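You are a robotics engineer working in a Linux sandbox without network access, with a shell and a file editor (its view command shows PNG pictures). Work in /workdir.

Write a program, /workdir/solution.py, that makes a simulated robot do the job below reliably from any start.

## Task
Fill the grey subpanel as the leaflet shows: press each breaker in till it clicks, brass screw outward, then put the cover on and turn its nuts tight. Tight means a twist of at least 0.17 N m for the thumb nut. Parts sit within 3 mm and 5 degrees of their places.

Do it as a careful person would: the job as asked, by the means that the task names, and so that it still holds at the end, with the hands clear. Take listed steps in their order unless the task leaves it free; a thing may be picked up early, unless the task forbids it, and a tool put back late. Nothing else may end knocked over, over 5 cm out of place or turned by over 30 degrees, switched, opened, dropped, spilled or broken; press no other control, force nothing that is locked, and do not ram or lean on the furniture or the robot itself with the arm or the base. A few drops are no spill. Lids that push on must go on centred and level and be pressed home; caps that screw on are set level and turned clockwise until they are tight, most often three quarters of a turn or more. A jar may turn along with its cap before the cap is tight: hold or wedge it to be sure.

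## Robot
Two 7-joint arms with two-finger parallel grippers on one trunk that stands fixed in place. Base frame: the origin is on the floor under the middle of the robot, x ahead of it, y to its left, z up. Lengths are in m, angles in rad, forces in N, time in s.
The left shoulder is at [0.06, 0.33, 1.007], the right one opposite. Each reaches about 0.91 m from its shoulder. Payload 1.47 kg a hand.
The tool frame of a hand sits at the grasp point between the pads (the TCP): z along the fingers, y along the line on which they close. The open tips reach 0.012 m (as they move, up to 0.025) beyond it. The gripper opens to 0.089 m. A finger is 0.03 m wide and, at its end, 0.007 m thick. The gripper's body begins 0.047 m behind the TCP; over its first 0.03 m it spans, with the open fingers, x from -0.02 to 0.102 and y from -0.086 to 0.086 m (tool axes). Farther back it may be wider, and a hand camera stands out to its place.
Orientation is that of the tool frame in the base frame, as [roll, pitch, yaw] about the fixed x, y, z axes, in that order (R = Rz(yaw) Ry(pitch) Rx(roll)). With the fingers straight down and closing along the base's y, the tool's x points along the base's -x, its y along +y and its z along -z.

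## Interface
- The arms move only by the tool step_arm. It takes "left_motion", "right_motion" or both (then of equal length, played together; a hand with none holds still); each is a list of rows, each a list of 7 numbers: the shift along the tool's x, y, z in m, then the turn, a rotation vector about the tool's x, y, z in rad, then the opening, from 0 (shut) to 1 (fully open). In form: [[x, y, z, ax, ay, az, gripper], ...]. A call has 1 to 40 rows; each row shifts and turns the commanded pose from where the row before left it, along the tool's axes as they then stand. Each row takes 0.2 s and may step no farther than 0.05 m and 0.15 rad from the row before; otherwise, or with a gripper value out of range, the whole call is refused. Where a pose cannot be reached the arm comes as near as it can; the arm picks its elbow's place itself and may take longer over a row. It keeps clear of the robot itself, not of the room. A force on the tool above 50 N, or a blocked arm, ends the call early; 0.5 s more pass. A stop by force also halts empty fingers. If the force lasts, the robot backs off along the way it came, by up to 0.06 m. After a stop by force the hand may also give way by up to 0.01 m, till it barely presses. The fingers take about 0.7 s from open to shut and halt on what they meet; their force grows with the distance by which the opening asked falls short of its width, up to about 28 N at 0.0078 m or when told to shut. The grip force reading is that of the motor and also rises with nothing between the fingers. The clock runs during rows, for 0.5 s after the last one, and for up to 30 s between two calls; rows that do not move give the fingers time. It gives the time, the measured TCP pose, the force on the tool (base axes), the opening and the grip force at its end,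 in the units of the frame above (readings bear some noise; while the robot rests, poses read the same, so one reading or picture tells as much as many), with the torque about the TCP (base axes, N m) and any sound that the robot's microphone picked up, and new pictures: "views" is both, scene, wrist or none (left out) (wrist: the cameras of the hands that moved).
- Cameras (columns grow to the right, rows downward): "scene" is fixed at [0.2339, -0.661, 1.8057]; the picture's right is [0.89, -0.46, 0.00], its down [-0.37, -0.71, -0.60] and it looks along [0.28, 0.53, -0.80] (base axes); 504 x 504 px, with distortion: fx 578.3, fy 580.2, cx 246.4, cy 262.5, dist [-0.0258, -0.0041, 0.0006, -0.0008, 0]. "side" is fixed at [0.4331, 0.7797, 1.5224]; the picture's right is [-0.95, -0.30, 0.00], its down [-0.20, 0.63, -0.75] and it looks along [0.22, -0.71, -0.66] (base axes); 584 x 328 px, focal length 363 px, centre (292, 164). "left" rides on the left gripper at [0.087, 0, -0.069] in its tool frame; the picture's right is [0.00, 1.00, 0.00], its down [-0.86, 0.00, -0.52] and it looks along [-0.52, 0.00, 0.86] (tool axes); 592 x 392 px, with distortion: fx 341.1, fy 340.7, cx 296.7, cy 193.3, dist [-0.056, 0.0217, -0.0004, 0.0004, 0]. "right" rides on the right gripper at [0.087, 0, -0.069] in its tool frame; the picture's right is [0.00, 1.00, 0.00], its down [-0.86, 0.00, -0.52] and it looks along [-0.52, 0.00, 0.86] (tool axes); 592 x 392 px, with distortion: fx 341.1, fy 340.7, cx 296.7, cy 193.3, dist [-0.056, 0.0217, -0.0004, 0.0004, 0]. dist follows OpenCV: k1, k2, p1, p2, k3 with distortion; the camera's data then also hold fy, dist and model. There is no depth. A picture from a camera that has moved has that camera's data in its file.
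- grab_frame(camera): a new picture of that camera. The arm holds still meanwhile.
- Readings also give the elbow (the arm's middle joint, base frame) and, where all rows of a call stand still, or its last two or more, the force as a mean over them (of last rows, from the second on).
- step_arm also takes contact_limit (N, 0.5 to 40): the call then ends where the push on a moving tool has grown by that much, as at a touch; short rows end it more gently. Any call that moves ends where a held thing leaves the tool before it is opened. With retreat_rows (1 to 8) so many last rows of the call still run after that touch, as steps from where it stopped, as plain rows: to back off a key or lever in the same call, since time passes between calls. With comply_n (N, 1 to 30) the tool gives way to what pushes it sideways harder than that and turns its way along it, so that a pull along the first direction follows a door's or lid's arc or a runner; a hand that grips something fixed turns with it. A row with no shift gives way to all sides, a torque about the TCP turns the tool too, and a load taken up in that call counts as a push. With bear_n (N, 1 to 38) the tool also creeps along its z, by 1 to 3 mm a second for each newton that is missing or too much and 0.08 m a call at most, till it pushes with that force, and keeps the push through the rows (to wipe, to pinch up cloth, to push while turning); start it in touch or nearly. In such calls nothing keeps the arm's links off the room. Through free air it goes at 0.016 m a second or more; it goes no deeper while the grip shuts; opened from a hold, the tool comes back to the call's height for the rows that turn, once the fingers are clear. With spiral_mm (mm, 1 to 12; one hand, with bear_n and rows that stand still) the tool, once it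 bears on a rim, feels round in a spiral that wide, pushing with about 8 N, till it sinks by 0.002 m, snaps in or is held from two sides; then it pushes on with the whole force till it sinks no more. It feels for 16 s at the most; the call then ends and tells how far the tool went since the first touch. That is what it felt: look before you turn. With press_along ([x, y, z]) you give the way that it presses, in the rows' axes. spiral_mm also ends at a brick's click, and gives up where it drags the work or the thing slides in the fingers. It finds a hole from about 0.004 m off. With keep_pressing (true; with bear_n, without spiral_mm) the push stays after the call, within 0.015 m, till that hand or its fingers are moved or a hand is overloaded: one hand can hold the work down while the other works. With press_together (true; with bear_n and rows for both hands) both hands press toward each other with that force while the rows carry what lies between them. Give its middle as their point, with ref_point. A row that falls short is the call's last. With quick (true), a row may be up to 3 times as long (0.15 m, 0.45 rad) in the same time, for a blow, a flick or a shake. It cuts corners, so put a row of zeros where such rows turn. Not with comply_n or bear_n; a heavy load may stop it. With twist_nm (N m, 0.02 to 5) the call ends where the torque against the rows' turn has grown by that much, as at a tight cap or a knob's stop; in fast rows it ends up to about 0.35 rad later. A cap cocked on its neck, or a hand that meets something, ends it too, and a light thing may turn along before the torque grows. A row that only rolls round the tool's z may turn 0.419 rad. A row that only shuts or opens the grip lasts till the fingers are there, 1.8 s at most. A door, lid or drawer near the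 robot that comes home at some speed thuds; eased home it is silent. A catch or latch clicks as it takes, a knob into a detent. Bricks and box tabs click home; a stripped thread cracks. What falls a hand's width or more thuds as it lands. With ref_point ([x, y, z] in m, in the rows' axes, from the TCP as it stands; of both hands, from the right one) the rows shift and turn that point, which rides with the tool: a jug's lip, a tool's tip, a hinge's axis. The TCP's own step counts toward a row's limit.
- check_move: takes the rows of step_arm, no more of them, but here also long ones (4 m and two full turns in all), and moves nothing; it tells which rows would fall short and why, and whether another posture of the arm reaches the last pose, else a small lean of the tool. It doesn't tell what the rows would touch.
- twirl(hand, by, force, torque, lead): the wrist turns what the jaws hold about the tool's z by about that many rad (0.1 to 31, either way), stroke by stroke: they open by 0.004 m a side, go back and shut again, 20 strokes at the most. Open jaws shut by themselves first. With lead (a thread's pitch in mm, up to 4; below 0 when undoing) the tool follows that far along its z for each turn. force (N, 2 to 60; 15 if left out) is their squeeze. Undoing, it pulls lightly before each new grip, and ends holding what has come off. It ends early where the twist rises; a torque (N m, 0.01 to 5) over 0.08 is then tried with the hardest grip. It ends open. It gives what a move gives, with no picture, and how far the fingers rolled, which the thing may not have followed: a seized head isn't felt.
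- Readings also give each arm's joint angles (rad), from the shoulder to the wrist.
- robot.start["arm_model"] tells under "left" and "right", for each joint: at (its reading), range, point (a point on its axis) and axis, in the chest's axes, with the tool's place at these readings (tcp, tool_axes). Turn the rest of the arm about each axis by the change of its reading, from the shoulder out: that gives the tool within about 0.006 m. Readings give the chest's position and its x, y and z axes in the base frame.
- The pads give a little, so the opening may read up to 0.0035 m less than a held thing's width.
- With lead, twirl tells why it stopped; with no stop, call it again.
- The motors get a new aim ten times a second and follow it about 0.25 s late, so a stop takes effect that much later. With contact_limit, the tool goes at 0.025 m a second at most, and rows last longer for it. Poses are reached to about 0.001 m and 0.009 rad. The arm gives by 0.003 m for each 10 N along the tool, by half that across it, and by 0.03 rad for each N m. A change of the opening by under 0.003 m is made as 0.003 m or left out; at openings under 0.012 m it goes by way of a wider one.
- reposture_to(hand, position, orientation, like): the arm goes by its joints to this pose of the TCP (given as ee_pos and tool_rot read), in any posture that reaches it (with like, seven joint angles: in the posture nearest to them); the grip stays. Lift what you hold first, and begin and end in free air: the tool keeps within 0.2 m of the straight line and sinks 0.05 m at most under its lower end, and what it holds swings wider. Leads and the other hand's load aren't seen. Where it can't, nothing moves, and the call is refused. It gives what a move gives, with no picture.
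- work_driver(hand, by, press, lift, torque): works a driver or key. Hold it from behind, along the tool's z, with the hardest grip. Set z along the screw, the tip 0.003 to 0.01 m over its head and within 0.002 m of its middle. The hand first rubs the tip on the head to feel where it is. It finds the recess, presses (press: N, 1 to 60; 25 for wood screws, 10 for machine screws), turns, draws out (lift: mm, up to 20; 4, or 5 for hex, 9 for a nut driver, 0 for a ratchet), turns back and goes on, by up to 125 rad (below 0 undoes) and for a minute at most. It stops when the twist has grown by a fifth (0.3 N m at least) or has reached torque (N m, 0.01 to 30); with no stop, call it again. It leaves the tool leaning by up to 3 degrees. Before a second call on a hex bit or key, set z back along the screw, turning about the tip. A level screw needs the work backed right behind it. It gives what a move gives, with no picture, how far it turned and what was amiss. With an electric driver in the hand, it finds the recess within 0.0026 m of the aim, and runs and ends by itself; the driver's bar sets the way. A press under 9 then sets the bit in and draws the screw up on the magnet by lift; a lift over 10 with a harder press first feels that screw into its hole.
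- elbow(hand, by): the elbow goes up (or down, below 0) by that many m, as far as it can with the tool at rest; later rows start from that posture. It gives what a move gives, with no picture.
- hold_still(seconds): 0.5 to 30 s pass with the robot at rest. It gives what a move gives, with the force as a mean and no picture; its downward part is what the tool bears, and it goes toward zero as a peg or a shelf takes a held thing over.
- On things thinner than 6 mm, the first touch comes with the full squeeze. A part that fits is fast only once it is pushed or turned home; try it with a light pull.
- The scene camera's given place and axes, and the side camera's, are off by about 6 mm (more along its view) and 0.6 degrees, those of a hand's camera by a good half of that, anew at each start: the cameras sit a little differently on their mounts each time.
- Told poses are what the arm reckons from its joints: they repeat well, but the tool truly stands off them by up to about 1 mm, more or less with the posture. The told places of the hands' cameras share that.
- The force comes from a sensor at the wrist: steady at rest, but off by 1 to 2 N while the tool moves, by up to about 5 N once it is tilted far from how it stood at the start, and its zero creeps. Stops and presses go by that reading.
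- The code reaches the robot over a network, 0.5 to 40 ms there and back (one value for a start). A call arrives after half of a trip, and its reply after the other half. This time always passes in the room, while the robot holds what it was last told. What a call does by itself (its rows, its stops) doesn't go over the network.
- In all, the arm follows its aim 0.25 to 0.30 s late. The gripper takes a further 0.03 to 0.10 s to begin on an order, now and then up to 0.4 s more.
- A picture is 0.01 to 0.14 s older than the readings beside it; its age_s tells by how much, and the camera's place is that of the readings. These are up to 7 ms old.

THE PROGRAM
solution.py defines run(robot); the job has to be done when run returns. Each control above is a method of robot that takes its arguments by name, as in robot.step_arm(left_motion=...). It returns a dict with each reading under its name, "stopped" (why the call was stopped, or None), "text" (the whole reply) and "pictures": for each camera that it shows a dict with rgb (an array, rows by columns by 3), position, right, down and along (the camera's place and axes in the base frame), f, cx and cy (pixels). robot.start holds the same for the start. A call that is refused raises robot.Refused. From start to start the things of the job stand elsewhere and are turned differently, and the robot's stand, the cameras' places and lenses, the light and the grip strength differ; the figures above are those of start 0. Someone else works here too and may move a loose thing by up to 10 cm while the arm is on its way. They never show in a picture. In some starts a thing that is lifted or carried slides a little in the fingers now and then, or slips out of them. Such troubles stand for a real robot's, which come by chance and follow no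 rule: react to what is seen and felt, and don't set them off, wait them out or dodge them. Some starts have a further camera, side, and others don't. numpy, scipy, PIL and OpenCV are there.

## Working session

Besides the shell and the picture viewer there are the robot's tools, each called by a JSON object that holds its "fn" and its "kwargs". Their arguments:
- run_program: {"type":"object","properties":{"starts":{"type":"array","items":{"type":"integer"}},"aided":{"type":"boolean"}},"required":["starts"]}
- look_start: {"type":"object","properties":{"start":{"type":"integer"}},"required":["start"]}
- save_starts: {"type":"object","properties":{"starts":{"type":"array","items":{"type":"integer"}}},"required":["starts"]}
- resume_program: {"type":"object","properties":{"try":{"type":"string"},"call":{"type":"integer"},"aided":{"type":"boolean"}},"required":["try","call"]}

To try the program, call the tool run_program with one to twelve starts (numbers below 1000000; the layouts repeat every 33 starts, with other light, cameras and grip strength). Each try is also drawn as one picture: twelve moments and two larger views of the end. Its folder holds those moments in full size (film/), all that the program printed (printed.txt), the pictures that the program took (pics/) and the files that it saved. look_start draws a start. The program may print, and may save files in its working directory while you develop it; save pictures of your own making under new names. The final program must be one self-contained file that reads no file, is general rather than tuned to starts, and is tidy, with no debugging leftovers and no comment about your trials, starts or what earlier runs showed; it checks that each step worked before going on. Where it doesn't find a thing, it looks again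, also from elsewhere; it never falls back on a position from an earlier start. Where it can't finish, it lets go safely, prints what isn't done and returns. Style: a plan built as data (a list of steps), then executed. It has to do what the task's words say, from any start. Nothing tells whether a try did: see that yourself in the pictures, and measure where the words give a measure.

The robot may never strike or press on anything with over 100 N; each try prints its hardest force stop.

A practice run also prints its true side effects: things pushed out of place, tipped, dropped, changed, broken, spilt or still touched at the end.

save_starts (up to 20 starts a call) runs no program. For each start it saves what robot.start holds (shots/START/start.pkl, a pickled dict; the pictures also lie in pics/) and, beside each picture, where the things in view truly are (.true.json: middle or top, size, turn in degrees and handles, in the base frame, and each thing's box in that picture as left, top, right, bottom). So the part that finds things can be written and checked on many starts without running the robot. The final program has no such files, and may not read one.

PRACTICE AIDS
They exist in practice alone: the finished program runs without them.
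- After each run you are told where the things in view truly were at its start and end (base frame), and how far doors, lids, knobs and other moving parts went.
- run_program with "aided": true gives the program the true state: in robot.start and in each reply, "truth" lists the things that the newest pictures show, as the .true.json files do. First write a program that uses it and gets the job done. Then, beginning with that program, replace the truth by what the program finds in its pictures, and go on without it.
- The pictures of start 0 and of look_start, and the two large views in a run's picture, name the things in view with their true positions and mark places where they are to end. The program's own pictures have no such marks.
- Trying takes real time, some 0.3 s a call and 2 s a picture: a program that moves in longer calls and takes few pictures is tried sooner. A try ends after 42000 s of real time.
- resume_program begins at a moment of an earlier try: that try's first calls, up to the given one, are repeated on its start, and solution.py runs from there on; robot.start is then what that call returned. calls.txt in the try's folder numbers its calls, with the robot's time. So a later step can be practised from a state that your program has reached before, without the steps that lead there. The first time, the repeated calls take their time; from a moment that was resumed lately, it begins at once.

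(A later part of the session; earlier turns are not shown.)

```bash
cd /workdir && cat src/b_vision.py && cat tmp/u8.py
```

```text
# ---------------------------------------------------------------- vision

BINS = 8
NOWHERE = np.zeros((0, 3, 3)), np.zeros((0, 3))

# How far a pose may be expected to shift (m) and turn (rad) in a fit, axis by axis.
FLAT = np.array([0.01, 0.01, 0.0006, 0.002, 0.002, 0.2])
LEVEL = np.array([0.01, 0.01, 0.01, 0.002, 0.002, 0.2])
FREE = np.array([0.01, 0.01, 0.01, 0.2, 0.2, 0.2])
FIXED = np.array([0.001, 0.001, 0.0005, 0.002, 0.002, 0.004])
HELD = np.array([0.002, 0.0005, 0.0003, 0.006, 0.008, 0.004])
SLIDING = np.array([0.01, 0.0006, 0.01, 0.008, 0.2, 0.004])
SIDEWAYS = np.array([0.002, 0.005, 0.002, 0.0001, 0.0001, 0.0001])


class View:
    """An undistorted picture of a hand camera. The mount, shared by its pictures, corrects the told pose."""

    def __init__(self, picture, mount, tool, width, camera=None):
        self.mount, self.tool, self.width, self.camera = mount, tool, width, camera
        self.told = shift(picture["position"])
        axes = np.array([picture[name] for name in ("right", "down", "along")]).T
        self.told[:3, :3] = Rotation.from_matrix(axes).as_matrix()
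        self.focal = np.array([picture["f"], picture.get("fy", picture["f"])])
        self.middle = np.array([picture["cx"], picture["cy"]])
        lens = np.array([[self.focal[0], 0, self.middle[0]], [0, self.focal[1], self.middle[1]], [0, 0, 1]])
        rgb = np.asarray(picture["rgb"], np.float32)
        self.size = np.array(rgb.shape[1::-1])
        maps = cv2.initUndistortRectifyMap(lens, np.array(picture.get("dist", np.zeros(5)), float), None, lens,
                                           tuple(self.size), cv2.CV_32FC1)
        rgb = cv2.remap(rgb, *maps, cv2.INTER_CUBIC, borderMode=cv2.BORDER_REPLICATE)
        self.rgb = cv2.GaussianBlur(rgb.clip(0, 255), (0, 0), 0.6)

    @property
    def pose(self):
        return self.told @ self.mount

    @property
    def eye(self):
        return self.pose[:3, 3]

    def project(self, points):
        local = place(inv(self.pose), points)
        return local[..., :2] / local[..., 2:].clip(min=0.01) * self.focal + self.middle

    def pixels(self, uv):
        u, v = np.moveaxis((uv + 0.5).clip(0, self.size - 1).astype(int), -1, 0)
        return v, u

    @cached_property
    def fingers(self):
        mask = np.zeros(self.rgb.shape[:2], np.uint8)
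        for ranges in finger_boxes(self.width):
            cv2.fillConvexPoly(mask, cv2.convexHull(self.project(place(self.tool, grid(*ranges))).astype(np.int32)), 1)
        return mask

    @cached_property
    def clear(self):
        """The pixels that show neither the fingers nor the picture's border."""
        return cv2.dilate(np.pad(self.fingers[1:-1, 1:-1], 1, constant_values=1), np.ones((7, 7))) == 0

    @cached_property
    def colours(self):
        """Each pixel's colour as in TINTS. The black fingers show the camera's colour cast, which is taken out."""
        red, green, blue = np.moveaxis(np.log(self.rgb + 8), -1, 0)
        hue = np.dstack([red - green, blue - green])
        cast = np.median(hue[cv2.erode(self.fingers, np.ones((15, 15))) > 0], axis=0)
        return np.dstack([hue - cast, np.log(self.rgb.mean(-1) + 8)])

    @cached_property
    def tints(self):
        """For each tint, how well each pixel agrees with it (0 to 1); polished brass may also glare."""
        colour = self.colours
        agree = {name: np.exp(-(((colour - np.float32(mean)) / np.float32(spread)) ** 2).sum(-1) ** 2 / 8)
                 for name, (mean, spread) in TINTS.items()}
        agree["brass"] = np.maximum(agree["brass"], 0.8 * (self.rgb[..., :2].min(-1) > 235))
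        return np.array(list(agree.values()), np.float16)

    @cached_property
    def gaps(self):
        """For each direction, how many pixels away the nearest edge of that direction is."""
        level = cv2.GaussianBlur(100 * np.log(self.rgb + 30), (0, 0), 0.8)
        dx, dy = (cv2.Sobel(level, cv2.CV_32F, *order) for order in ((1, 0), (0, 1)))
        edges = cv2.Canny(dx.astype(np.int16), dy.astype(np.int16), 12, 24, L2gradient=True) > 0
        along = np.arctan2(2 * (dx * dy).sum(-1), (dx ** 2 - dy ** 2).sum(-1)) / 2 + np.pi / 2
        apart = (along * BINS / np.pi - np.arange(BINS)[:, None, None] + BINS / 2) % BINS - BINS / 2
        return np.array([cv2.distanceTransform(np.uint8(~edges | (np.abs(a) > 0.8)), cv2.DIST_L2, 3).clip(max=99)
                         for a in apart], np.float16)

    def sees(self, points, others=()):
        seen = self.clear[self.pixels(self.project(points))]
        rays = points - self.eye
        for other in others:
            middle = other.centre - self.eye
            along = (rays @ middle / (rays ** 2).sum(1)).clip(0, 1)
            near = seen & (norm(rays * along[:, None] - middle, axis=1) < other.shape.radius)
            if near.any():
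                back = inv(other.pose)
                seen[near] = ~other.shape.hides(place(back, points[near]), place(back, self.eye))
        return seen

    def match(self, thing, others, reach):
        """Look across each visible edge sample of a thing for the picture's edge.

        Gives the samples (in the thing's frame), their normals in the picture, the found edges' places
        along those normals, and a weight that is zero where nothing was found.
        """
        shape = thing.shape
        which = np.flatnonzero(shape.shows(place(inv(thing.pose), self.eye)))
        which = which[self.sees(place(thing.pose, shape.points[which]), [o for o in others if o is not thing])]
        points = shape.points[which]
        if not len(which):
            return points, np.zeros((0, 2)), np.zeros(0), np.zeros(0)
        uv = self.project(place(thing.pose, points))
        along = self.project(place(thing.pose, points + 1e-4 * shape.tangents[which])) - uv
        along /= norm(along, axis=1, keepdims=True) + 1e-12
        normal = along[:, ::-1] * [1, -1]
        steps = np.arange(-reach - 1, reach + 1.01, 0.5)
        profile = 0
        for aside in (-1.5, 0, 1.5):
            at = np.float32((uv + aside * along)[:, None] + normal[:, None] * steps[:, None])
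            profile += cv2.remap(self.rgb, at[..., 0], at[..., 1], cv2.INTER_CUBIC, borderMode=cv2.BORDER_REPLICATE)
        slope = norm(profile[:, 2:] - profile[:, :-2], axis=2) / 3
        before, here, after, steps = slope[:, :-2], slope[:, 1:-1], slope[:, 2:], steps[2:-2]
        contrast = here / (profile[:, 2:-2].mean(2) / 3 + 60) * ((here >= after) & (here > before))
        best = np.arange(len(uv)), (np.sqrt(contrast) * np.exp(-(steps / reach) ** 2)).argmax(1)
        bend = np.minimum(before[best] - 2 * here[best] + after[best], -1e-6)
        found = steps[best[1]] + (0.25 * (before[best] - after[best]) / bend).clip(-0.25, 0.25)
        weight = np.where(contrast[best] > 0.025, (contrast[best] / 0.12).clip(max=1), 0)
        return points, normal, (normal * uv).sum(1) + found, weight

    def misfit(self, pose, match):
        """The matched points, their misses in pixels, and how those grow as the points shift."""
        points, normal, found, _ = match
        points = place(pose, points)
        local = place(inv(self.pose), points)
        across = normal * self.focal / local[:, 2:]
        slope = np.c_[across, -(across * local[:, :2]).sum(1) / local[:, 2]] @ self.pose[:3, :3].T
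        return points, (self.project(points) * normal).sum(1) - found, slope


def refine(thing, views, others=(), give=FLAT, axes=np.eye(3), reaches=(5, 3, 2, 1.5), riders=(), mounts=()):
    """Fit a thing's pose to the pictures' edges, along with what rides on it and the given camera mounts."""
    stiffness = np.diag(np.r_[give, np.tile([0.005] * 3 + [0.006] * 3, len(mounts))] ** -2.0)
    frame = np.kron(np.eye(2), axes)
    stiffness[:6, :6] = frame @ stiffness[:6, :6] @ frame.T
    first, group = thing.pose, [thing, *riders]
    for reach in reaches:
        matches = [(part, view, view.match(part, others, reach)) for part in group for view in views]
        for _ in range(3):
            moved = [offset(first, thing.pose, thing.shape.centre)] + [offset(np.eye(4), m) for m in mounts]
            normal, pull, pivot = stiffness.copy(), stiffness @ np.concatenate(moved), thing.centre
            for part, view, match in matches:
                points, miss, slope = view.misfit(part.pose, match)
                rows = np.c_[slope, np.cross(points - pivot, slope)]
                for mount in mounts:
                    own = np.c_[slope @ view.pose[:3, :3], np.cross(points - view.eye, slope) @ view.pose[:3, :3]]
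                    rows = np.c_[rows, -own * (mount is view.mount)]
                weight = match[3] / (1 + (miss / max(0.4, reach / 3)) ** 2)
                normal += rows.T @ (weight[:, None] * rows)
                pull += rows.T @ (weight * miss)
            steps = -np.linalg.solve(normal, pull).reshape(-1, 6)
            for part in group:
                part.pose = nudge(part.pose, steps[0], pivot)
            for mount, step in zip(mounts, steps[1:]):
                mount[:] = mount @ nudge(np.eye(4), step, np.zeros(3))
    return thing


def off_centre(view):
    """How far to the side of the told TCP a picture shows the middle between the open pads."""
    whole = copy.copy(view)
    whole.clear = np.ones_like(view.clear)
    pads = refine(Thing("pads", view.tool), [whole], (), SIDEWAYS, view.tool[:3, :3], (8, 6, 4, 3, 2))
    return (inv(view.tool) @ pads.pose)[1, 3]


def evidence(thing, views, others=()):
    """The shares of a thing's visible edges and colours that the pictures confirm, and the share in view."""
    edges, colours = [], []
    probes = place(thing.pose, thing.shape.probes)
    for view in views:
        match = view.match(thing, others, 2.5)
        edges.append((match[3] > 0) & (np.abs(view.misfit(thing.pose, match)[1]) < 1.2))
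        seen = view.sees(probes, [thing, *others])
        colours.append(view.tints[(thing.shape.tints[seen], *view.pixels(view.project(probes[seen])))])
    edges, colours = np.concatenate(edges), np.concatenate(colours).astype(float)
    return edges.sum() / max(len(edges), 1), colours.sum() / max(len(colours), 1), len(edges) / len(thing.shape.points)


def fit_score(thing, views, others):
    """How much of the pictures a thing's pose explains; for choosing among poses of one thing."""
    total = 0
    probes = place(thing.pose, thing.shape.probes)
    for view in views:
        match = view.match(thing, others, 2.5)
        total += ((match[3] > 0) / (1 + view.misfit(thing.pose, match)[1] ** 2) - 0.45).sum()
        seen = view.sees(probes, [thing, *others])
        total += 4 * (view.tints[(thing.shape.tints[seen], *view.pixels(view.project(probes[seen])))] - 0.5).sum()
    return total


def rate(shape, turns, centres, views, slack):
    """Score many poses of a shape at once by the edges and colours that they would explain."""
    if len(turns) > 2000:
        parts = np.array_split(np.arange(len(turns)), len(turns) // 2000 + 1)
        return np.concatenate([rate(shape, turns[k], centres[k], views, slack) for k in parts])
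    points, tangents, shown = shape.sketch
    count = len(tangents)
    total = np.zeros(len(turns))
    for view in views:
        near = np.flatnonzero((np.abs(view.project(centres) - view.middle) < 0.6 * view.size).all(1))
        axes = np.float32(turns[near].transpose(0, 2, 1) @ view.pose[:3, :3])
        origin = np.float32(place(inv(view.pose), centres[near]))
        local = points @ axes + origin[:, None]
        depth = local[..., 2:].clip(min=0.02)
        ray = local[..., :2] / depth
        v, u = view.pixels(ray * np.float32(view.focal) + np.float32(view.middle))
        seen = shown[(np.einsum("hij,hj->hi", axes, -origin) @ GAZES.T).argmax(1)] & view.clear[v, u]
        along = tangents @ axes
        along = along[..., :2] - ray[:, :count] * along[..., 2:]
        bins = np.rint(np.arctan2(along[..., 1], along[..., 0]) * (BINS / np.pi)).astype(int) % BINS
        gap = view.gaps[bins, v[:, :count], u[:, :count]] * depth[:, :count, 0] / np.float32(view.focal[0] * slack)
        total[near] += (seen[:, :count] * (1 / (1 + gap ** 2) - 0.45)).sum(1)
        total[near] += 2 * (seen[:, count:] * (view.tints[shape.tints, v[:, count:], u[:, count:]] - 0.5)).sum(1)
    return total


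def search(kind, turns, centres, views, give=FLAT, axes=np.eye(3), keep=30):
    """The most promising poses of a kind near the given ones, best first."""
    shape, chance = SHAPES[kind], np.random.default_rng(0)
    scale = max(1, shape.radius / 0.1)
    order = np.argsort(-rate(shape, turns, centres, views, 4 * MM * scale))[:3000]
    chosen = []
    while len(order) and len(chosen) < keep:
        chosen.append(order[0])
        alike = np.einsum("hij,ij,j->h", turns[order], turns[order[0]], 3 * Z if shape.round else np.ones(3)) > 2.8
        order = order[~alike | (norm(centres[order] - centres[order[0]], axis=1) > 0.012 * scale)]
    if not chosen:
        return []
    turns, centres = turns[chosen], centres[chosen]
    for size in np.geomspace(4 * MM * scale, 0.7 * MM, 9):
        spread = np.repeat([size, size / shape.radius], 3) * (give >= 0.01)
        steps = chance.normal(size=(len(turns), 50, 6)) * spread * (np.arange(50) > 0)[:, None]
        steps = steps @ np.kron(np.eye(2), axes.T)
        turned = Rotation.from_rotvec(steps[..., 3:].reshape(-1, 3)).as_matrix() @ turns.repeat(50, 0)
        shifted = (centres[:, None] + steps[..., :3]).reshape(-1, 3)
        scores = rate(shape, turned, shifted, views, size + 0.7 * MM).reshape(-1, 50)
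        best = scores.argmax(1) + 50 * np.arange(len(turns))
        turns, centres, scores = turned[best], shifted[best], scores.max(1)
    found = []
    for k in np.argsort(-scores)[:(scores > 0).sum()]:
        pose = shift(centres[k])
        pose[:3, :3] = turns[k]
        found.append(Thing(kind, pose @ shift(-shape.centre)))
    return found


def best_of(guesses, views, others, give, axes=np.eye(3)):
    """Refine the guesses and give the best. Edges leave its tilt in doubt, so nearby tilts are tried too."""
    def choose(things):
        return max((refine(Thing(t.kind, t.pose), views, others, give, axes) for t in things),
                   key=lambda thing: fit_score(thing, views, others))

    best = choose(guesses)
    top = best.points[best.points[:, 2] > best.centre[2]].mean(0)
    steps = [np.r_[0, 0, 0, axes[:, k] * angle] for k in range(2) if give[3 + k] >= 0.01 for angle in both(0.055)]
    return choose([best, *(Thing(best.kind, nudge(best.pose, step, top)) for step in steps)]) if steps else best


def fit_near(thing, views, others, give, axes=np.eye(3)):
    found = search(thing.kind, *around(thing, give, axes), views, give, axes, keep=6)
    return best_of([thing, *(guess for guess in found if not crowded(guess, others))], views, others, give, axes)


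def colour_votes(kind, centres, views):
    """For each centre, by how much the pictures show the kind's main colour all round it."""
    shape, votes = SHAPES[kind], np.zeros(len(centres))
    tint = np.bincount(shape.tints).argmax()
    for view in views if len(centres) else ():
        at = view.pixels(view.project(centres))
        size = 1 + int(0.3 * shape.radius * view.focal[0] / np.median(norm(centres - view.eye, axis=1)))
        near = cv2.dilate(cv2.blur(np.float32(view.tints[tint]), (size, size)), np.ones((7, 7)))
        votes += view.clear[at] * (near[at] - 0.3)
    return votes


def lying(kind, attitudes, spots, views):
    """Turns and centres of a kind that rests on these points, in these attitudes and any heading."""
    shape, turns, centres = SHAPES[kind], [NOWHERE[0]], [NOWHERE[1]]
    for attitude in attitudes:
        there = spots - Z * place(attitude, shape.corners - shape.centre)[:, 2].min()
        there = there[colour_votes(kind, there, views) > 0] if shape.radius < 0.1 else there
        step = 360 if shape.round and abs(attitude[2, 2]) > 0.9 else 15 if shape.radius < 0.1 else 10
        for angle in range(0, 360, step):
            turns.append(np.broadcast_to((spin(Z, angle) @ attitude)[:3, :3], (len(there), 3, 3)))
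            centres.append(there)
    return np.concatenate(turns), np.concatenate(centres)


def around(thing, give, axes=np.eye(3), count=1500):
    """Turns and centres scattered about a thing's pose, beginning with that pose."""
    spread = give * (give >= 0.01) * np.linspace(0, 1, count)[:, None]
    steps = np.random.default_rng(0).normal(size=(count, 6)) * spread
    steps = steps @ np.kron(np.eye(2), axes.T)
    return Rotation.from_rotvec(steps[:, 3:]).as_matrix() @ thing.pose[:3, :3], thing.centre + steps[:, :3]
exec(open('/workdir/tmp/off.py').read())
v=load('037_start311',127); t=[x for x in v.things if x.held][0]; others=[x for x in v.things if x is not t]
tr=[u for u in v.truth if 'cover' in u['name']][0]['centre']; print('prior err',(tr-t.centre)*1000)
axes=(v.tool@spin(Y,-GAZE_LEAN))[:3,:3]
def rep(n,x): print(n,(tr-x.centre)*1000,'score %.1f'%fit_score(x,[v],others),'e%.2f c%.2f s%.2f'%evidence(x,[v],others))
a=refine(Thing('cover',t.pose),[v],others,HELD,axes); rep('held',a)
rep('sliding',fit_near(a,[v],others,SLIDING,axes))
y=v.tool[:3,1]; ax=np.c_[np.cross(y,Z),y,Z]
b=fit_near(t,[v],others,np.array([0.002,0.0006,0.01,0.008,0.2,0.004]),ax); rep('sinking',b)
c=refine(Thing('cover',shift(tr-t.centre)@t.pose),[v],others,HELD,axes); rep('true',c)
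sheet([draw(v,[fit_near(a,[v],others,SLIDING,axes)],2,others),draw(v,[b],2,others)],1)
```

```bash
cd /workdir && cat src/e_planner.py
```

```text
# ---------------------------------------------------------------- choosing grasps and places

GRASP = np.dtype([("hold", float, (4, 4)), ("width", float), ("opening", float), ("cost", float)])
MARGIN = 2 * MM
LET_GO = 6 * MM
BENCH_DROP = 0.012
CELL = 0.01
NUT_OPENING = 0.035
PAD = grid(np.arange(-14.25, 15, 1.5), 0, np.arange(-41.25, 0, 1.5)) * MM


def grips(kind):
    """Where a kind may be gripped: points between the pads, closing axes, width, spare opening and penalty."""
    across, lengthwise, upended = [UPRIGHT], [spin(Z, 90)], [spin(X, 90)]
    if kind == "cover":
        return [([(0, 0, 24)], lengthwise, 12, 20, 0)]
    if kind == "nut":
        return [([(0, 0, 10)], [spin(Z, turn) for turn in range(0, 180, 10)], 22, 14, 0),
                ([(0, 0, 10)], [spin(Z, turn) @ shift(0.012, 0, 0) for turn in range(0, 360, 20)], 22, 14, 3)]
    width = POLES[kind] * PITCH - 0.5
    return [(grid((-5, 0, 5), 0, 57), across, width, 9, 0), (grid((-20, 0, 20), 0, 38), across, width, 9, 1),
            ([(0, 0, 38)], lengthwise, 76, 10, 3), ([(0, 0, 60)], lengthwise, 40, 9, 3),
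            ([(-11, 0, 32.1)], upended, NOSE_TOP, 10, 3), (grid((-2, 8, 18), 0, 72), across, width - 12.1, 9, 3)]


@cache
def all_grasps(kind):
    ways = []
    for points, axes, width, spare, penalty in grips(kind):
        for point, axis, turn, lean in itertools.product(points, axes, (0, 180), range(-180, 180, 5)):
            hold = shift(np.array(point) * MM) @ axis @ leaning(turn, lean) @ shift(0, 0, 0.012 - tip(width * MM))
            ways += [(hold, width * MM, (width + spare) * MM, penalty),
                     (hold, width * MM, (width + 0.55 * spare) * MM, penalty + 1)]
    return np.array(ways, GRASP)


def looseness(thing, way):
    """How poorly a grasp holds, by how much of the pads bears and how far that is from the thing's middle."""
    firm, costs = {"nut": 50, "cover": 250}.get(thing.kind, 450), []
    for side in (-1, 1):
        points = place(way["hold"], PAD + [0, side * (way["width"] / 2 - MM), tip(way["width"])])
        points = points[thing.shape.depth(points) > 0]
        if len(points) < 4:
            return np.inf
        lever = (thing.pose[:3, :3] @ (points.mean(0) - thing.shape.centre))[:2]
        costs.append(np.sqrt(max(1, firm / (2.25 * len(points)))) * (1.5 + norm(lever) / 0.02) - 1.5)
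    return max(costs)


def grasps(thing, scene):
    """The ways to take a thing as it lies, each as deep as its surroundings allow.

    Where the closing axis slopes, the hand comes in at that slope, so the clearance is found in a tipped frame.
    """
    ways = all_grasps(thing.kind)
    tools = thing.pose @ ways["hold"]
    from_above = (tools[:, 2, 2] < -0.5) & (np.abs(tools[:, 2, 1]) < 0.6)
    ways, tools = ways[from_above], tools[from_above]
    slopes = np.round(upward(tools) * 12) / 12
    for slope in np.unique(slopes, axis=0):
        which = (slopes == slope).all(1)
        axis = np.cross(slope, Z)
        tipping = nudge(UPRIGHT, np.r_[0, 0, 0, axis * np.arctan(norm(axis)) / max(norm(axis), 1e-9)], thing.centre)
        terrain = scene.terrain(tipping=tipping)
        for _ in range(3):
            short = MARGIN - terrain.room(tipping @ tools[which], ways["opening"][which])
            tools[which, :3, 3] += upward(tools[which]) * short.clip(min=0)[:, None] / norm(slope)
        ways["cost"][which] += np.where(short < MARGIN / 2, (norm(axis) / 0.35) ** 2, np.inf)
    ways["hold"] = inv(thing.pose) @ tools
    ways = ways[scene.terrain(thing).room(tools, ways["width"]) > 0]
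    return priced(ways, ways["cost"] + [looseness(thing, way) for way in ways])


@cache
def free_grasps(kind, attitude):
    """The grasps of a kind that lies alone in one of its attitudes (0 is upright)."""
    scene = Scene(Counter())
    scene.things = [Thing(kind, resting(kind, attitude, (0.7, 0), 0, scene.level))]
    return grasps(scene.things[0], scene)


def resting(kind, attitude, spot, turn, level):
    shape, pose = SHAPES[kind], spin(Z, turn) @ [UPRIGHT, *TOPPLED[kind]][attitude]
    middle = place(pose, shape.centre)
    return shift(spot[0] - middle[0], spot[1] - middle[1], level - place(pose, shape.corners)[:, 2].min()) @ pose


def alike(thing, pose, step):
    """The pose, and for a round thing also those that differ from it by turns of so many degrees about its axis."""
    return [pose @ spin(Z, turn) for turn in range(0, 360, step if thing.shape.round else 360)]


def room_to_let_go(terrain, tools, widths):
    return np.minimum(terrain.room(tools, widths), terrain.room(tools, widths + LET_GO))


def landing(arm, ways, pose, terrain, drop=0, most=40):
    """The costs of these grasps with their thing at a pose. The fingers may let go up to drop above it."""
    tools = pose @ ways["hold"]
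    costs = np.where(np.abs(tools[:, 2, 1]) < 0.13, ways["cost"] + arm.strain(tools), np.inf)
    best = np.argsort(costs)[:min(most, np.isfinite(costs).sum())]
    short = (MARGIN / 2 - room_to_let_go(terrain, tools[best], ways["width"][best])).clip(min=0)
    total = np.full(len(ways), np.inf)
    total[best] = np.where(short <= drop + MARGIN / 2, costs[best] + short / max(drop, MARGIN), np.inf)
    return total


def priced(ways, costs):
    ways = ways[np.isfinite(costs)]
    ways["cost"] = costs[np.isfinite(costs)]
    return ways


def cheapest(takes):
    return min(ways["cost"].min(initial=np.inf) for ways in takes.values())


@dataclass
class Hop:
    """One carry: which arm takes which thing how, and where to."""
    cost: float
    arm: Arm
    thing: Thing
    grasp: np.void
    goal: np.ndarray
    final: bool


class Planner:
    def __init__(self, scene, arms):
        self.scene, self.arms = scene, arms
        self.chance = np.random.default_rng(0)
        self.doubt = 0
        self.worktop = None

    def note_worktop(self):
        """Things may be set down among where they first stood."""
        self.worktop = ConvexHull(np.vstack([place(t.pose, t.shape.corners)[:, :2] for t in self.scene.things])).equations

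    def inset(self, points):
        """How far within the worktop each point lies."""
        return -(points[..., :2] @ self.worktop[:, :2].T + self.worktop[:, 2]).max(-1)

    def exposure(self, pose):
        """The cost of setting a thing down near the worktop's edge."""
        return max(0, 0.1 - self.inset(pose[:3, 3])) / 0.025

    def takes(self, thing, without=()):
        """For each arm, the ways it can take a thing. Doubt after setbacks makes it try other ways."""
        if thing.shape.round:
            thing.pose = thing.pose @ spin(Z, -np.degrees(np.arctan2(*thing.pose[2, :2])))
        scene = copy.copy(self.scene)
        scene.things = [thing, *(other for other in scene.others(thing) if other not in without)]
        ways = grasps(thing, scene)
        costs = ways["cost"] + self.doubt * self.chance.random(len(ways))
        return {arm: priced(ways, costs + arm.strain(thing.pose @ ways["hold"])) for arm in self.arms}

    def direct(self, thing, takes, seats, drop):
        terrain = self.scene.terrain(thing)
        for (arm, ways), seat in itertools.product(takes.items(), seats):
            costs = landing(arm, ways, seat, terrain, drop, most=400 // len(seats) + 20) + 10 * (tilt(thing.pose) > 45)
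            yield from (Hop(costs[k], arm, thing, ways[k], seat, True) for k in np.argsort(costs)[:3])

    def spots(self, thing, attitude, count):
        """Free places on the bench for a thing, with a wide berth as long as there are enough of those."""
        terrain, rest = self.scene.terrain(thing), self.scene.rest.pose
        places = BENCH[terrain.bare(BENCH, 20) & (self.inset(BENCH) > 0.01)]
        found = [rest] if thing.kind == "cover" and (thing.held or not close(thing.pose, rest, 0.005, 2)) else []
        for berth, spot in itertools.product((18, 6), self.chance.permutation(np.tile(places, (4, 1)))):
            pose = resting(thing.kind, attitude, spot, self.chance.uniform(0, 360), self.scene.level)
            points = place(pose, thing.shape.points[::5])
            if terrain.bare(points, berth).all() and self.inset(points).min() > -0.008:
                found.append(pose)
            if len(found) == count:
                break
        return found

    def staged(self, thing, takes, seats, drop, away_from=None):
        """Hops to the bench, rated also by how well the thing could go on from there to a seat or to its feet."""
        terrain = self.scene.terrain(thing)
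        upright = tilt(thing.pose) < 45
        for attitude in range(1 if upright else 1 + len(TOPPLED[thing.kind])):
            onward, ways = {}, free_grasps(thing.kind, attitude)
            for arm in self.arms:
                if attitude:
                    costs = ways["cost"] + 30 + (145 - tilt(ways["hold"])).clip(min=0) / 2
                else:
                    costs = np.min([ways["cost"] + np.inf] + [landing(arm, ways, seat, terrain, drop, 400)
                                                             for seat in seats[::4]], 0)
                onward[arm] = priced(ways, costs)
            for spot in self.spots(thing, attitude, 150 if attitude else 500):
                if away_from and norm(spot[:3, 3] - away_from.pose[:3, 3]) < 0.13:
                    continue
                later = min(landing(arm, onward[arm], spot, terrain, most=12).min(initial=np.inf if seats or attitude else 0)
                            for arm in self.arms)
                later += self.exposure(spot) + norm(spot[:3, 3] - thing.pose[:3, 3])
                for (arm, ways), goal in itertools.product(takes.items(), alike(thing, spot, 60 if attitude else 360)):
                    if len(ways) and np.isfinite(later):
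                        costs = landing(arm, ways, goal, terrain, BENCH_DROP, most=12)
                        yield Hop(costs.min() + later + 3, arm, thing, ways[costs.argmin()], goal, False)

    def next_hop(self, things, seats, drop):
        """Straight to a seat if that is easy, else by way of the bench, else a neighbour is set aside first."""
        takes = {thing: self.takes(thing) for thing in things}
        hop = self.first_feasible(h for t in things for h in self.direct(t, takes[t], seats, drop))
        if not hop or hop.cost > 6:
            easiest = sorted(things, key=lambda thing: cheapest(takes[thing]))
            hops = [h for t in easiest[:2] for h in self.staged(t, takes[t], seats, drop)]
            hop = self.first_feasible(hops + [hop] * bool(hop))
        return hop or self.making_room(things[0])

    def making_room(self, thing):
        """A hop that takes away a neighbour which keeps the hand from a thing, if there is one."""
        near = sorted((other for other in self.scene.loose() if other is not thing and other.kind != "cover"),
                      key=lambda other: norm(other.centre - thing.centre))[:5]
        for count in range(len(near) + 1):
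            if np.isfinite(cheapest(self.takes(thing, near[:count]))):
                return count and self.first_feasible(self.staged(near[count - 1], self.takes(near[count - 1]), [], 0, thing))
        return None

    def drags(self, thing):
        """Ways to draw a thing clear: the cost, the arm, the pose of its shut fingers on the thing's top, the shift."""
        whole, rest, points = self.scene.terrain(), self.scene.terrain(thing), thing.points
        spots = thing.centre + grid(*[np.linspace(-0.6, 0.6, 7) * thing.shape.radius] * 2, 0)
        spots[:, 2] = whole.height(spots, 1)
        rims = spots[:, None] + grid(both(0.003), both(0.003), 0)
        spots = spots[(whole.height(rims, 0) > np.maximum(spots[:, 2:] - 0.007, rest.height(rims, 0))).all(1)]
        hands = np.array([pinch(np.zeros(3), *angles, 0) for angles in grid(range(0, 360, 15), range(5, 58, 10))])
        tools = np.array([shift(spot) @ hands for spot in spots]).reshape(-1, 4, 4)
        base = np.repeat(norm((spots - thing.centre)[:, :2], axis=1) / 0.01, len(hands))
        base[whole.room(tools, 0) < -0.003] = np.inf
        for turn, length in grid(range(0, 360, 30), (0.02, 0.05)):
            way = place(spin(Z, turn), X) * length
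            sunk = [(rest.height(points + part * way, 0) > points[:, 2] + 0.003).mean() for part in (0, 0.3, 0.6, 1)]
            hemmed = (rest.height(points + way, 25) > points[:, 2].min() + 0.01).mean()
            later = 300 * (max(sunk) - sunk[0]) + 10 * hemmed + self.exposure(shift(way) @ thing.pose)
            for arm in self.arms:
                costs = later + base + (arm.strain(tools) + arm.strain(shift(way) @ tools)) / 4
                best = np.argsort(costs)[:min(200, np.isfinite(costs).sum())]
                free = np.all([rest.room(shift(part * way) @ tools[best], 0) > 0.002 for part in (0, 0.5, 1)], 0)
                yield from ((costs[k] + self.doubt * self.chance.random(), arm, tools[k], way) for k in best[free][:1])

    def drag(self, thing):
        """The arm, tool pose and shift of an easy drag after which the thing can best be taken."""
        def outlook(option):
            return option[0] + min(30, cheapest(self.takes(Thing(thing.kind, shift(option[3]) @ thing.pose), [thing])))

        for _, arm, tool, way in sorted(sorted(self.drags(thing), key=lambda option: option[0])[:10], key=outlook):
            if arm.can_visit(tool, shift(way) @ tool):
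                return arm, tool, way
        raise Setback(f"there is no way to take the {thing.kind}")

    @staticmethod
    def first_feasible(hops):
        for hop in sorted((hop for hop in hops if np.isfinite(hop.cost)), key=lambda hop: hop.cost)[:25]:
            if hop.arm.can_visit(hop.thing.pose @ hop.grasp["hold"], hop.goal @ hop.grasp["hold"]):
                return hop
        return None

    def stations(self, arm, goal):
        """Where a load may be on its way to a goal: tool poses, their spots, turns and levels, and a fall's harm.

        What falls from high up tumbles far and knocks its neighbours over, at worst off the bench.
        """
        thing, terrain, level = arm.load, self.scene.terrain(arm.load), self.scene.level
        ends = np.array([thing.centre, place(goal, thing.shape.centre)])[:, :2]
        spots = ends[0] + grid(*[np.arange(-80, 81) * CELL] * 2)
        detour = norm(spots[:, None] - ends, axis=2).sum(1) - norm(ends[0] - ends[1])
        spots = spots[(detour < 0.2) & (self.inset(spots) > min(thing.shape.radius, self.inset(ends).min() - CELL))]
        harm = 0.03 + np.exp(-self.inset(spots) / 0.05) + 0.1 * ~terrain.bare(spots, 60)
        moves = np.array([shift(*spot, level) for spot in spots])
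        most = max(arm.strain(arm.aim), arm.strain(goal @ arm.hold)) + 3
        for turn, tool in enumerate([arm.aim, *arm.path(arm.aim, goal @ arm.hold, np.inf, 15)]):
            pose = tool @ inv(arm.hold)
            pose = shift(-np.r_[place(pose, thing.shape.centre)[:2], place(pose, thing.shape.corners)[:, 2].min()]) @ pose
            tools = moves @ pose @ arm.hold
            high = (arm.strain(tools) < most) | (norm(spots - ends[0], axis=1) < 2 * CELL) & (turn == 0)
            below = terrain.height(place(moves @ pose, thing.shape.points[::5]), 12).max(1) - level
            low = high & (below < (0.019 if thing.shape.round else MM))
            low[low] = terrain.room(up(tools[low], LIFT), arm.width, 11) > 0.005
            if turn == 0 and thing.points[:, 2].min() < level + 0.005:
                low[norm(spots - ends[0], axis=1).argmin()] = True
            for aloft, (free, height) in enumerate([(low, LIFT), (high, (arm.aloft(tools[0]) - tools[0])[2, 3])]):
                keys = np.c_[spots, np.tile([turn * CELL, aloft * 1.79 * CELL], (len(spots), 1))]
                yield up(tools[free], height), keys[free], harm[free] * (1 if aloft else 0.1)

    def road(self, arm, goal):
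        """The poses by which a load goes, from just above where it lies to above a goal, with the least risk."""
        poses, keys, harm = map(np.concatenate, zip(*self.stations(arm, goal)))
        a, b = KDTree(keys).query_pairs(1.8 * CELL, output_type="ndarray").T
        lengths = norm(poses[a, :3, 3] - poses[b, :3, 3], axis=1) + 2 * np.abs(keys[a, 2] - keys[b, 2])
        links = csr_matrix((lengths * np.maximum(harm[a], harm[b]), (a, b)), (len(keys),) * 2)
        first = norm(keys[:, :3] - [*arm.load.centre[:2], 0], axis=1).argmin()
        costs, before = dijkstra(links, directed=False, indices=first, return_predecessors=True)
        miss = norm(keys[:, :3] - [*place(goal, arm.load.shape.centre)[:2], keys[:, 2].max()], axis=1)
        nodes = [np.argmin(costs + 10 * miss + 0.3 * poses[:, 2, 3])]
        while nodes[0] != first:
            nodes.insert(0, before[nodes[0]])
        legs = [list(leg) for _, leg in itertools.groupby(nodes, key=lambda node: keys[node, 3])]
        corners = [up(arm.aim, LIFT), *(poses[node] for leg in legs for node in leg[::2] + leg[-1:])]
        return [pose for start, end in itertools.pairwise(corners) for pose in arm.line(start, end, 0.03, 7.6)]

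    def resting_place(self, arm):
        """Where an arm can best set down what it holds."""
        thing, terrain = arm.load, self.scene.terrain(arm.load)
        way = np.array([(arm.hold, arm.width, arm.width, 0)], GRASP)
        options = [(landing(arm, way, goal, terrain, BENCH_DROP)[0] + 5 * bool(attitude) + self.exposure(spot), goal)
                   for attitude in range(1 + len(TOPPLED[thing.kind])) for spot in self.spots(thing, attitude, 200)
                   for goal in alike(thing, spot, 10 if attitude else 360)]
        cost, spot = min(options, key=lambda option: option[0], default=(np.inf, None))
        if np.isinf(cost):
            raise Setback(f"there is nowhere to set the {thing.kind} down")
        return spot

    def pressing(self, thing, arms):
        """The arm, and the pose of its shut fingers in a thing's frame, for pressing on it (beside a toggle)."""
        places, top = ((0,), NUT_TOP) if thing.kind == "nut" else ((-2, -6, -10, -13), NOSE_TOP)
        ways = grid(places, range(0, 360, 10), range(12, 40, 3))
        holds = np.array([pinch((x * MM, 0, top * MM), turn, lean, 0) for x, turn, lean in ways])
        tools = thing.pose @ holds
        base = np.where(self.scene.terrain().room(tools, 0) > -0.3 * MM, np.abs(ways[:, 0]) / 6, np.inf)
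        costs = np.array([base + arm.strain(tools) + np.abs(arm.winding(tools)[1]) / 90 for arm in arms])
        costs += np.arange(len(arms))[:, None] + self.doubt * self.chance.random(costs.shape)
        if np.isinf(costs.min()):
            raise Setback(f"the {thing.kind} is out of reach")
        which, way = np.unravel_index(costs.argmin(), costs.shape)
        return arms[which], holds[way]

    def strokes(self, nut, seat):
        """The arm, its hold on a nut, and the widest clockwise sweep of headings in which it can turn it."""
        terrain, options = self.scene.terrain(nut), []
        for arm, lean in itertools.product(self.arms, range(10, 40, 3)):
            hold = pinch((-0.0025 / np.tan(np.radians(lean)), 0, 0.003), 0, lean, 0.022)
            turns = np.arange(100, -101, -5) + arm.winding(seat @ hold)[0] - np.degrees(offset(UPRIGHT, seat)[5])
            tools = np.array([seat @ spin(Z, turn) @ hold for turn in turns])
            fine = (arm.strain(tools) < 3) & (arm.slack(tools) > 0.015) & (terrain.room(tools, NUT_OPENING) > MM)
            for ok, run in itertools.groupby(zip(fine, turns), key=lambda pair: pair[0]):
                sweep = [turn for _, turn in run]
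                options += [(len(sweep) - lean / 4, arm, hold, sweep)] * int(ok and len(sweep) > 6)
        if not options:
            raise Setback("the nut is out of reach")
        return max(options, key=lambda option: option[0])[1:]
```

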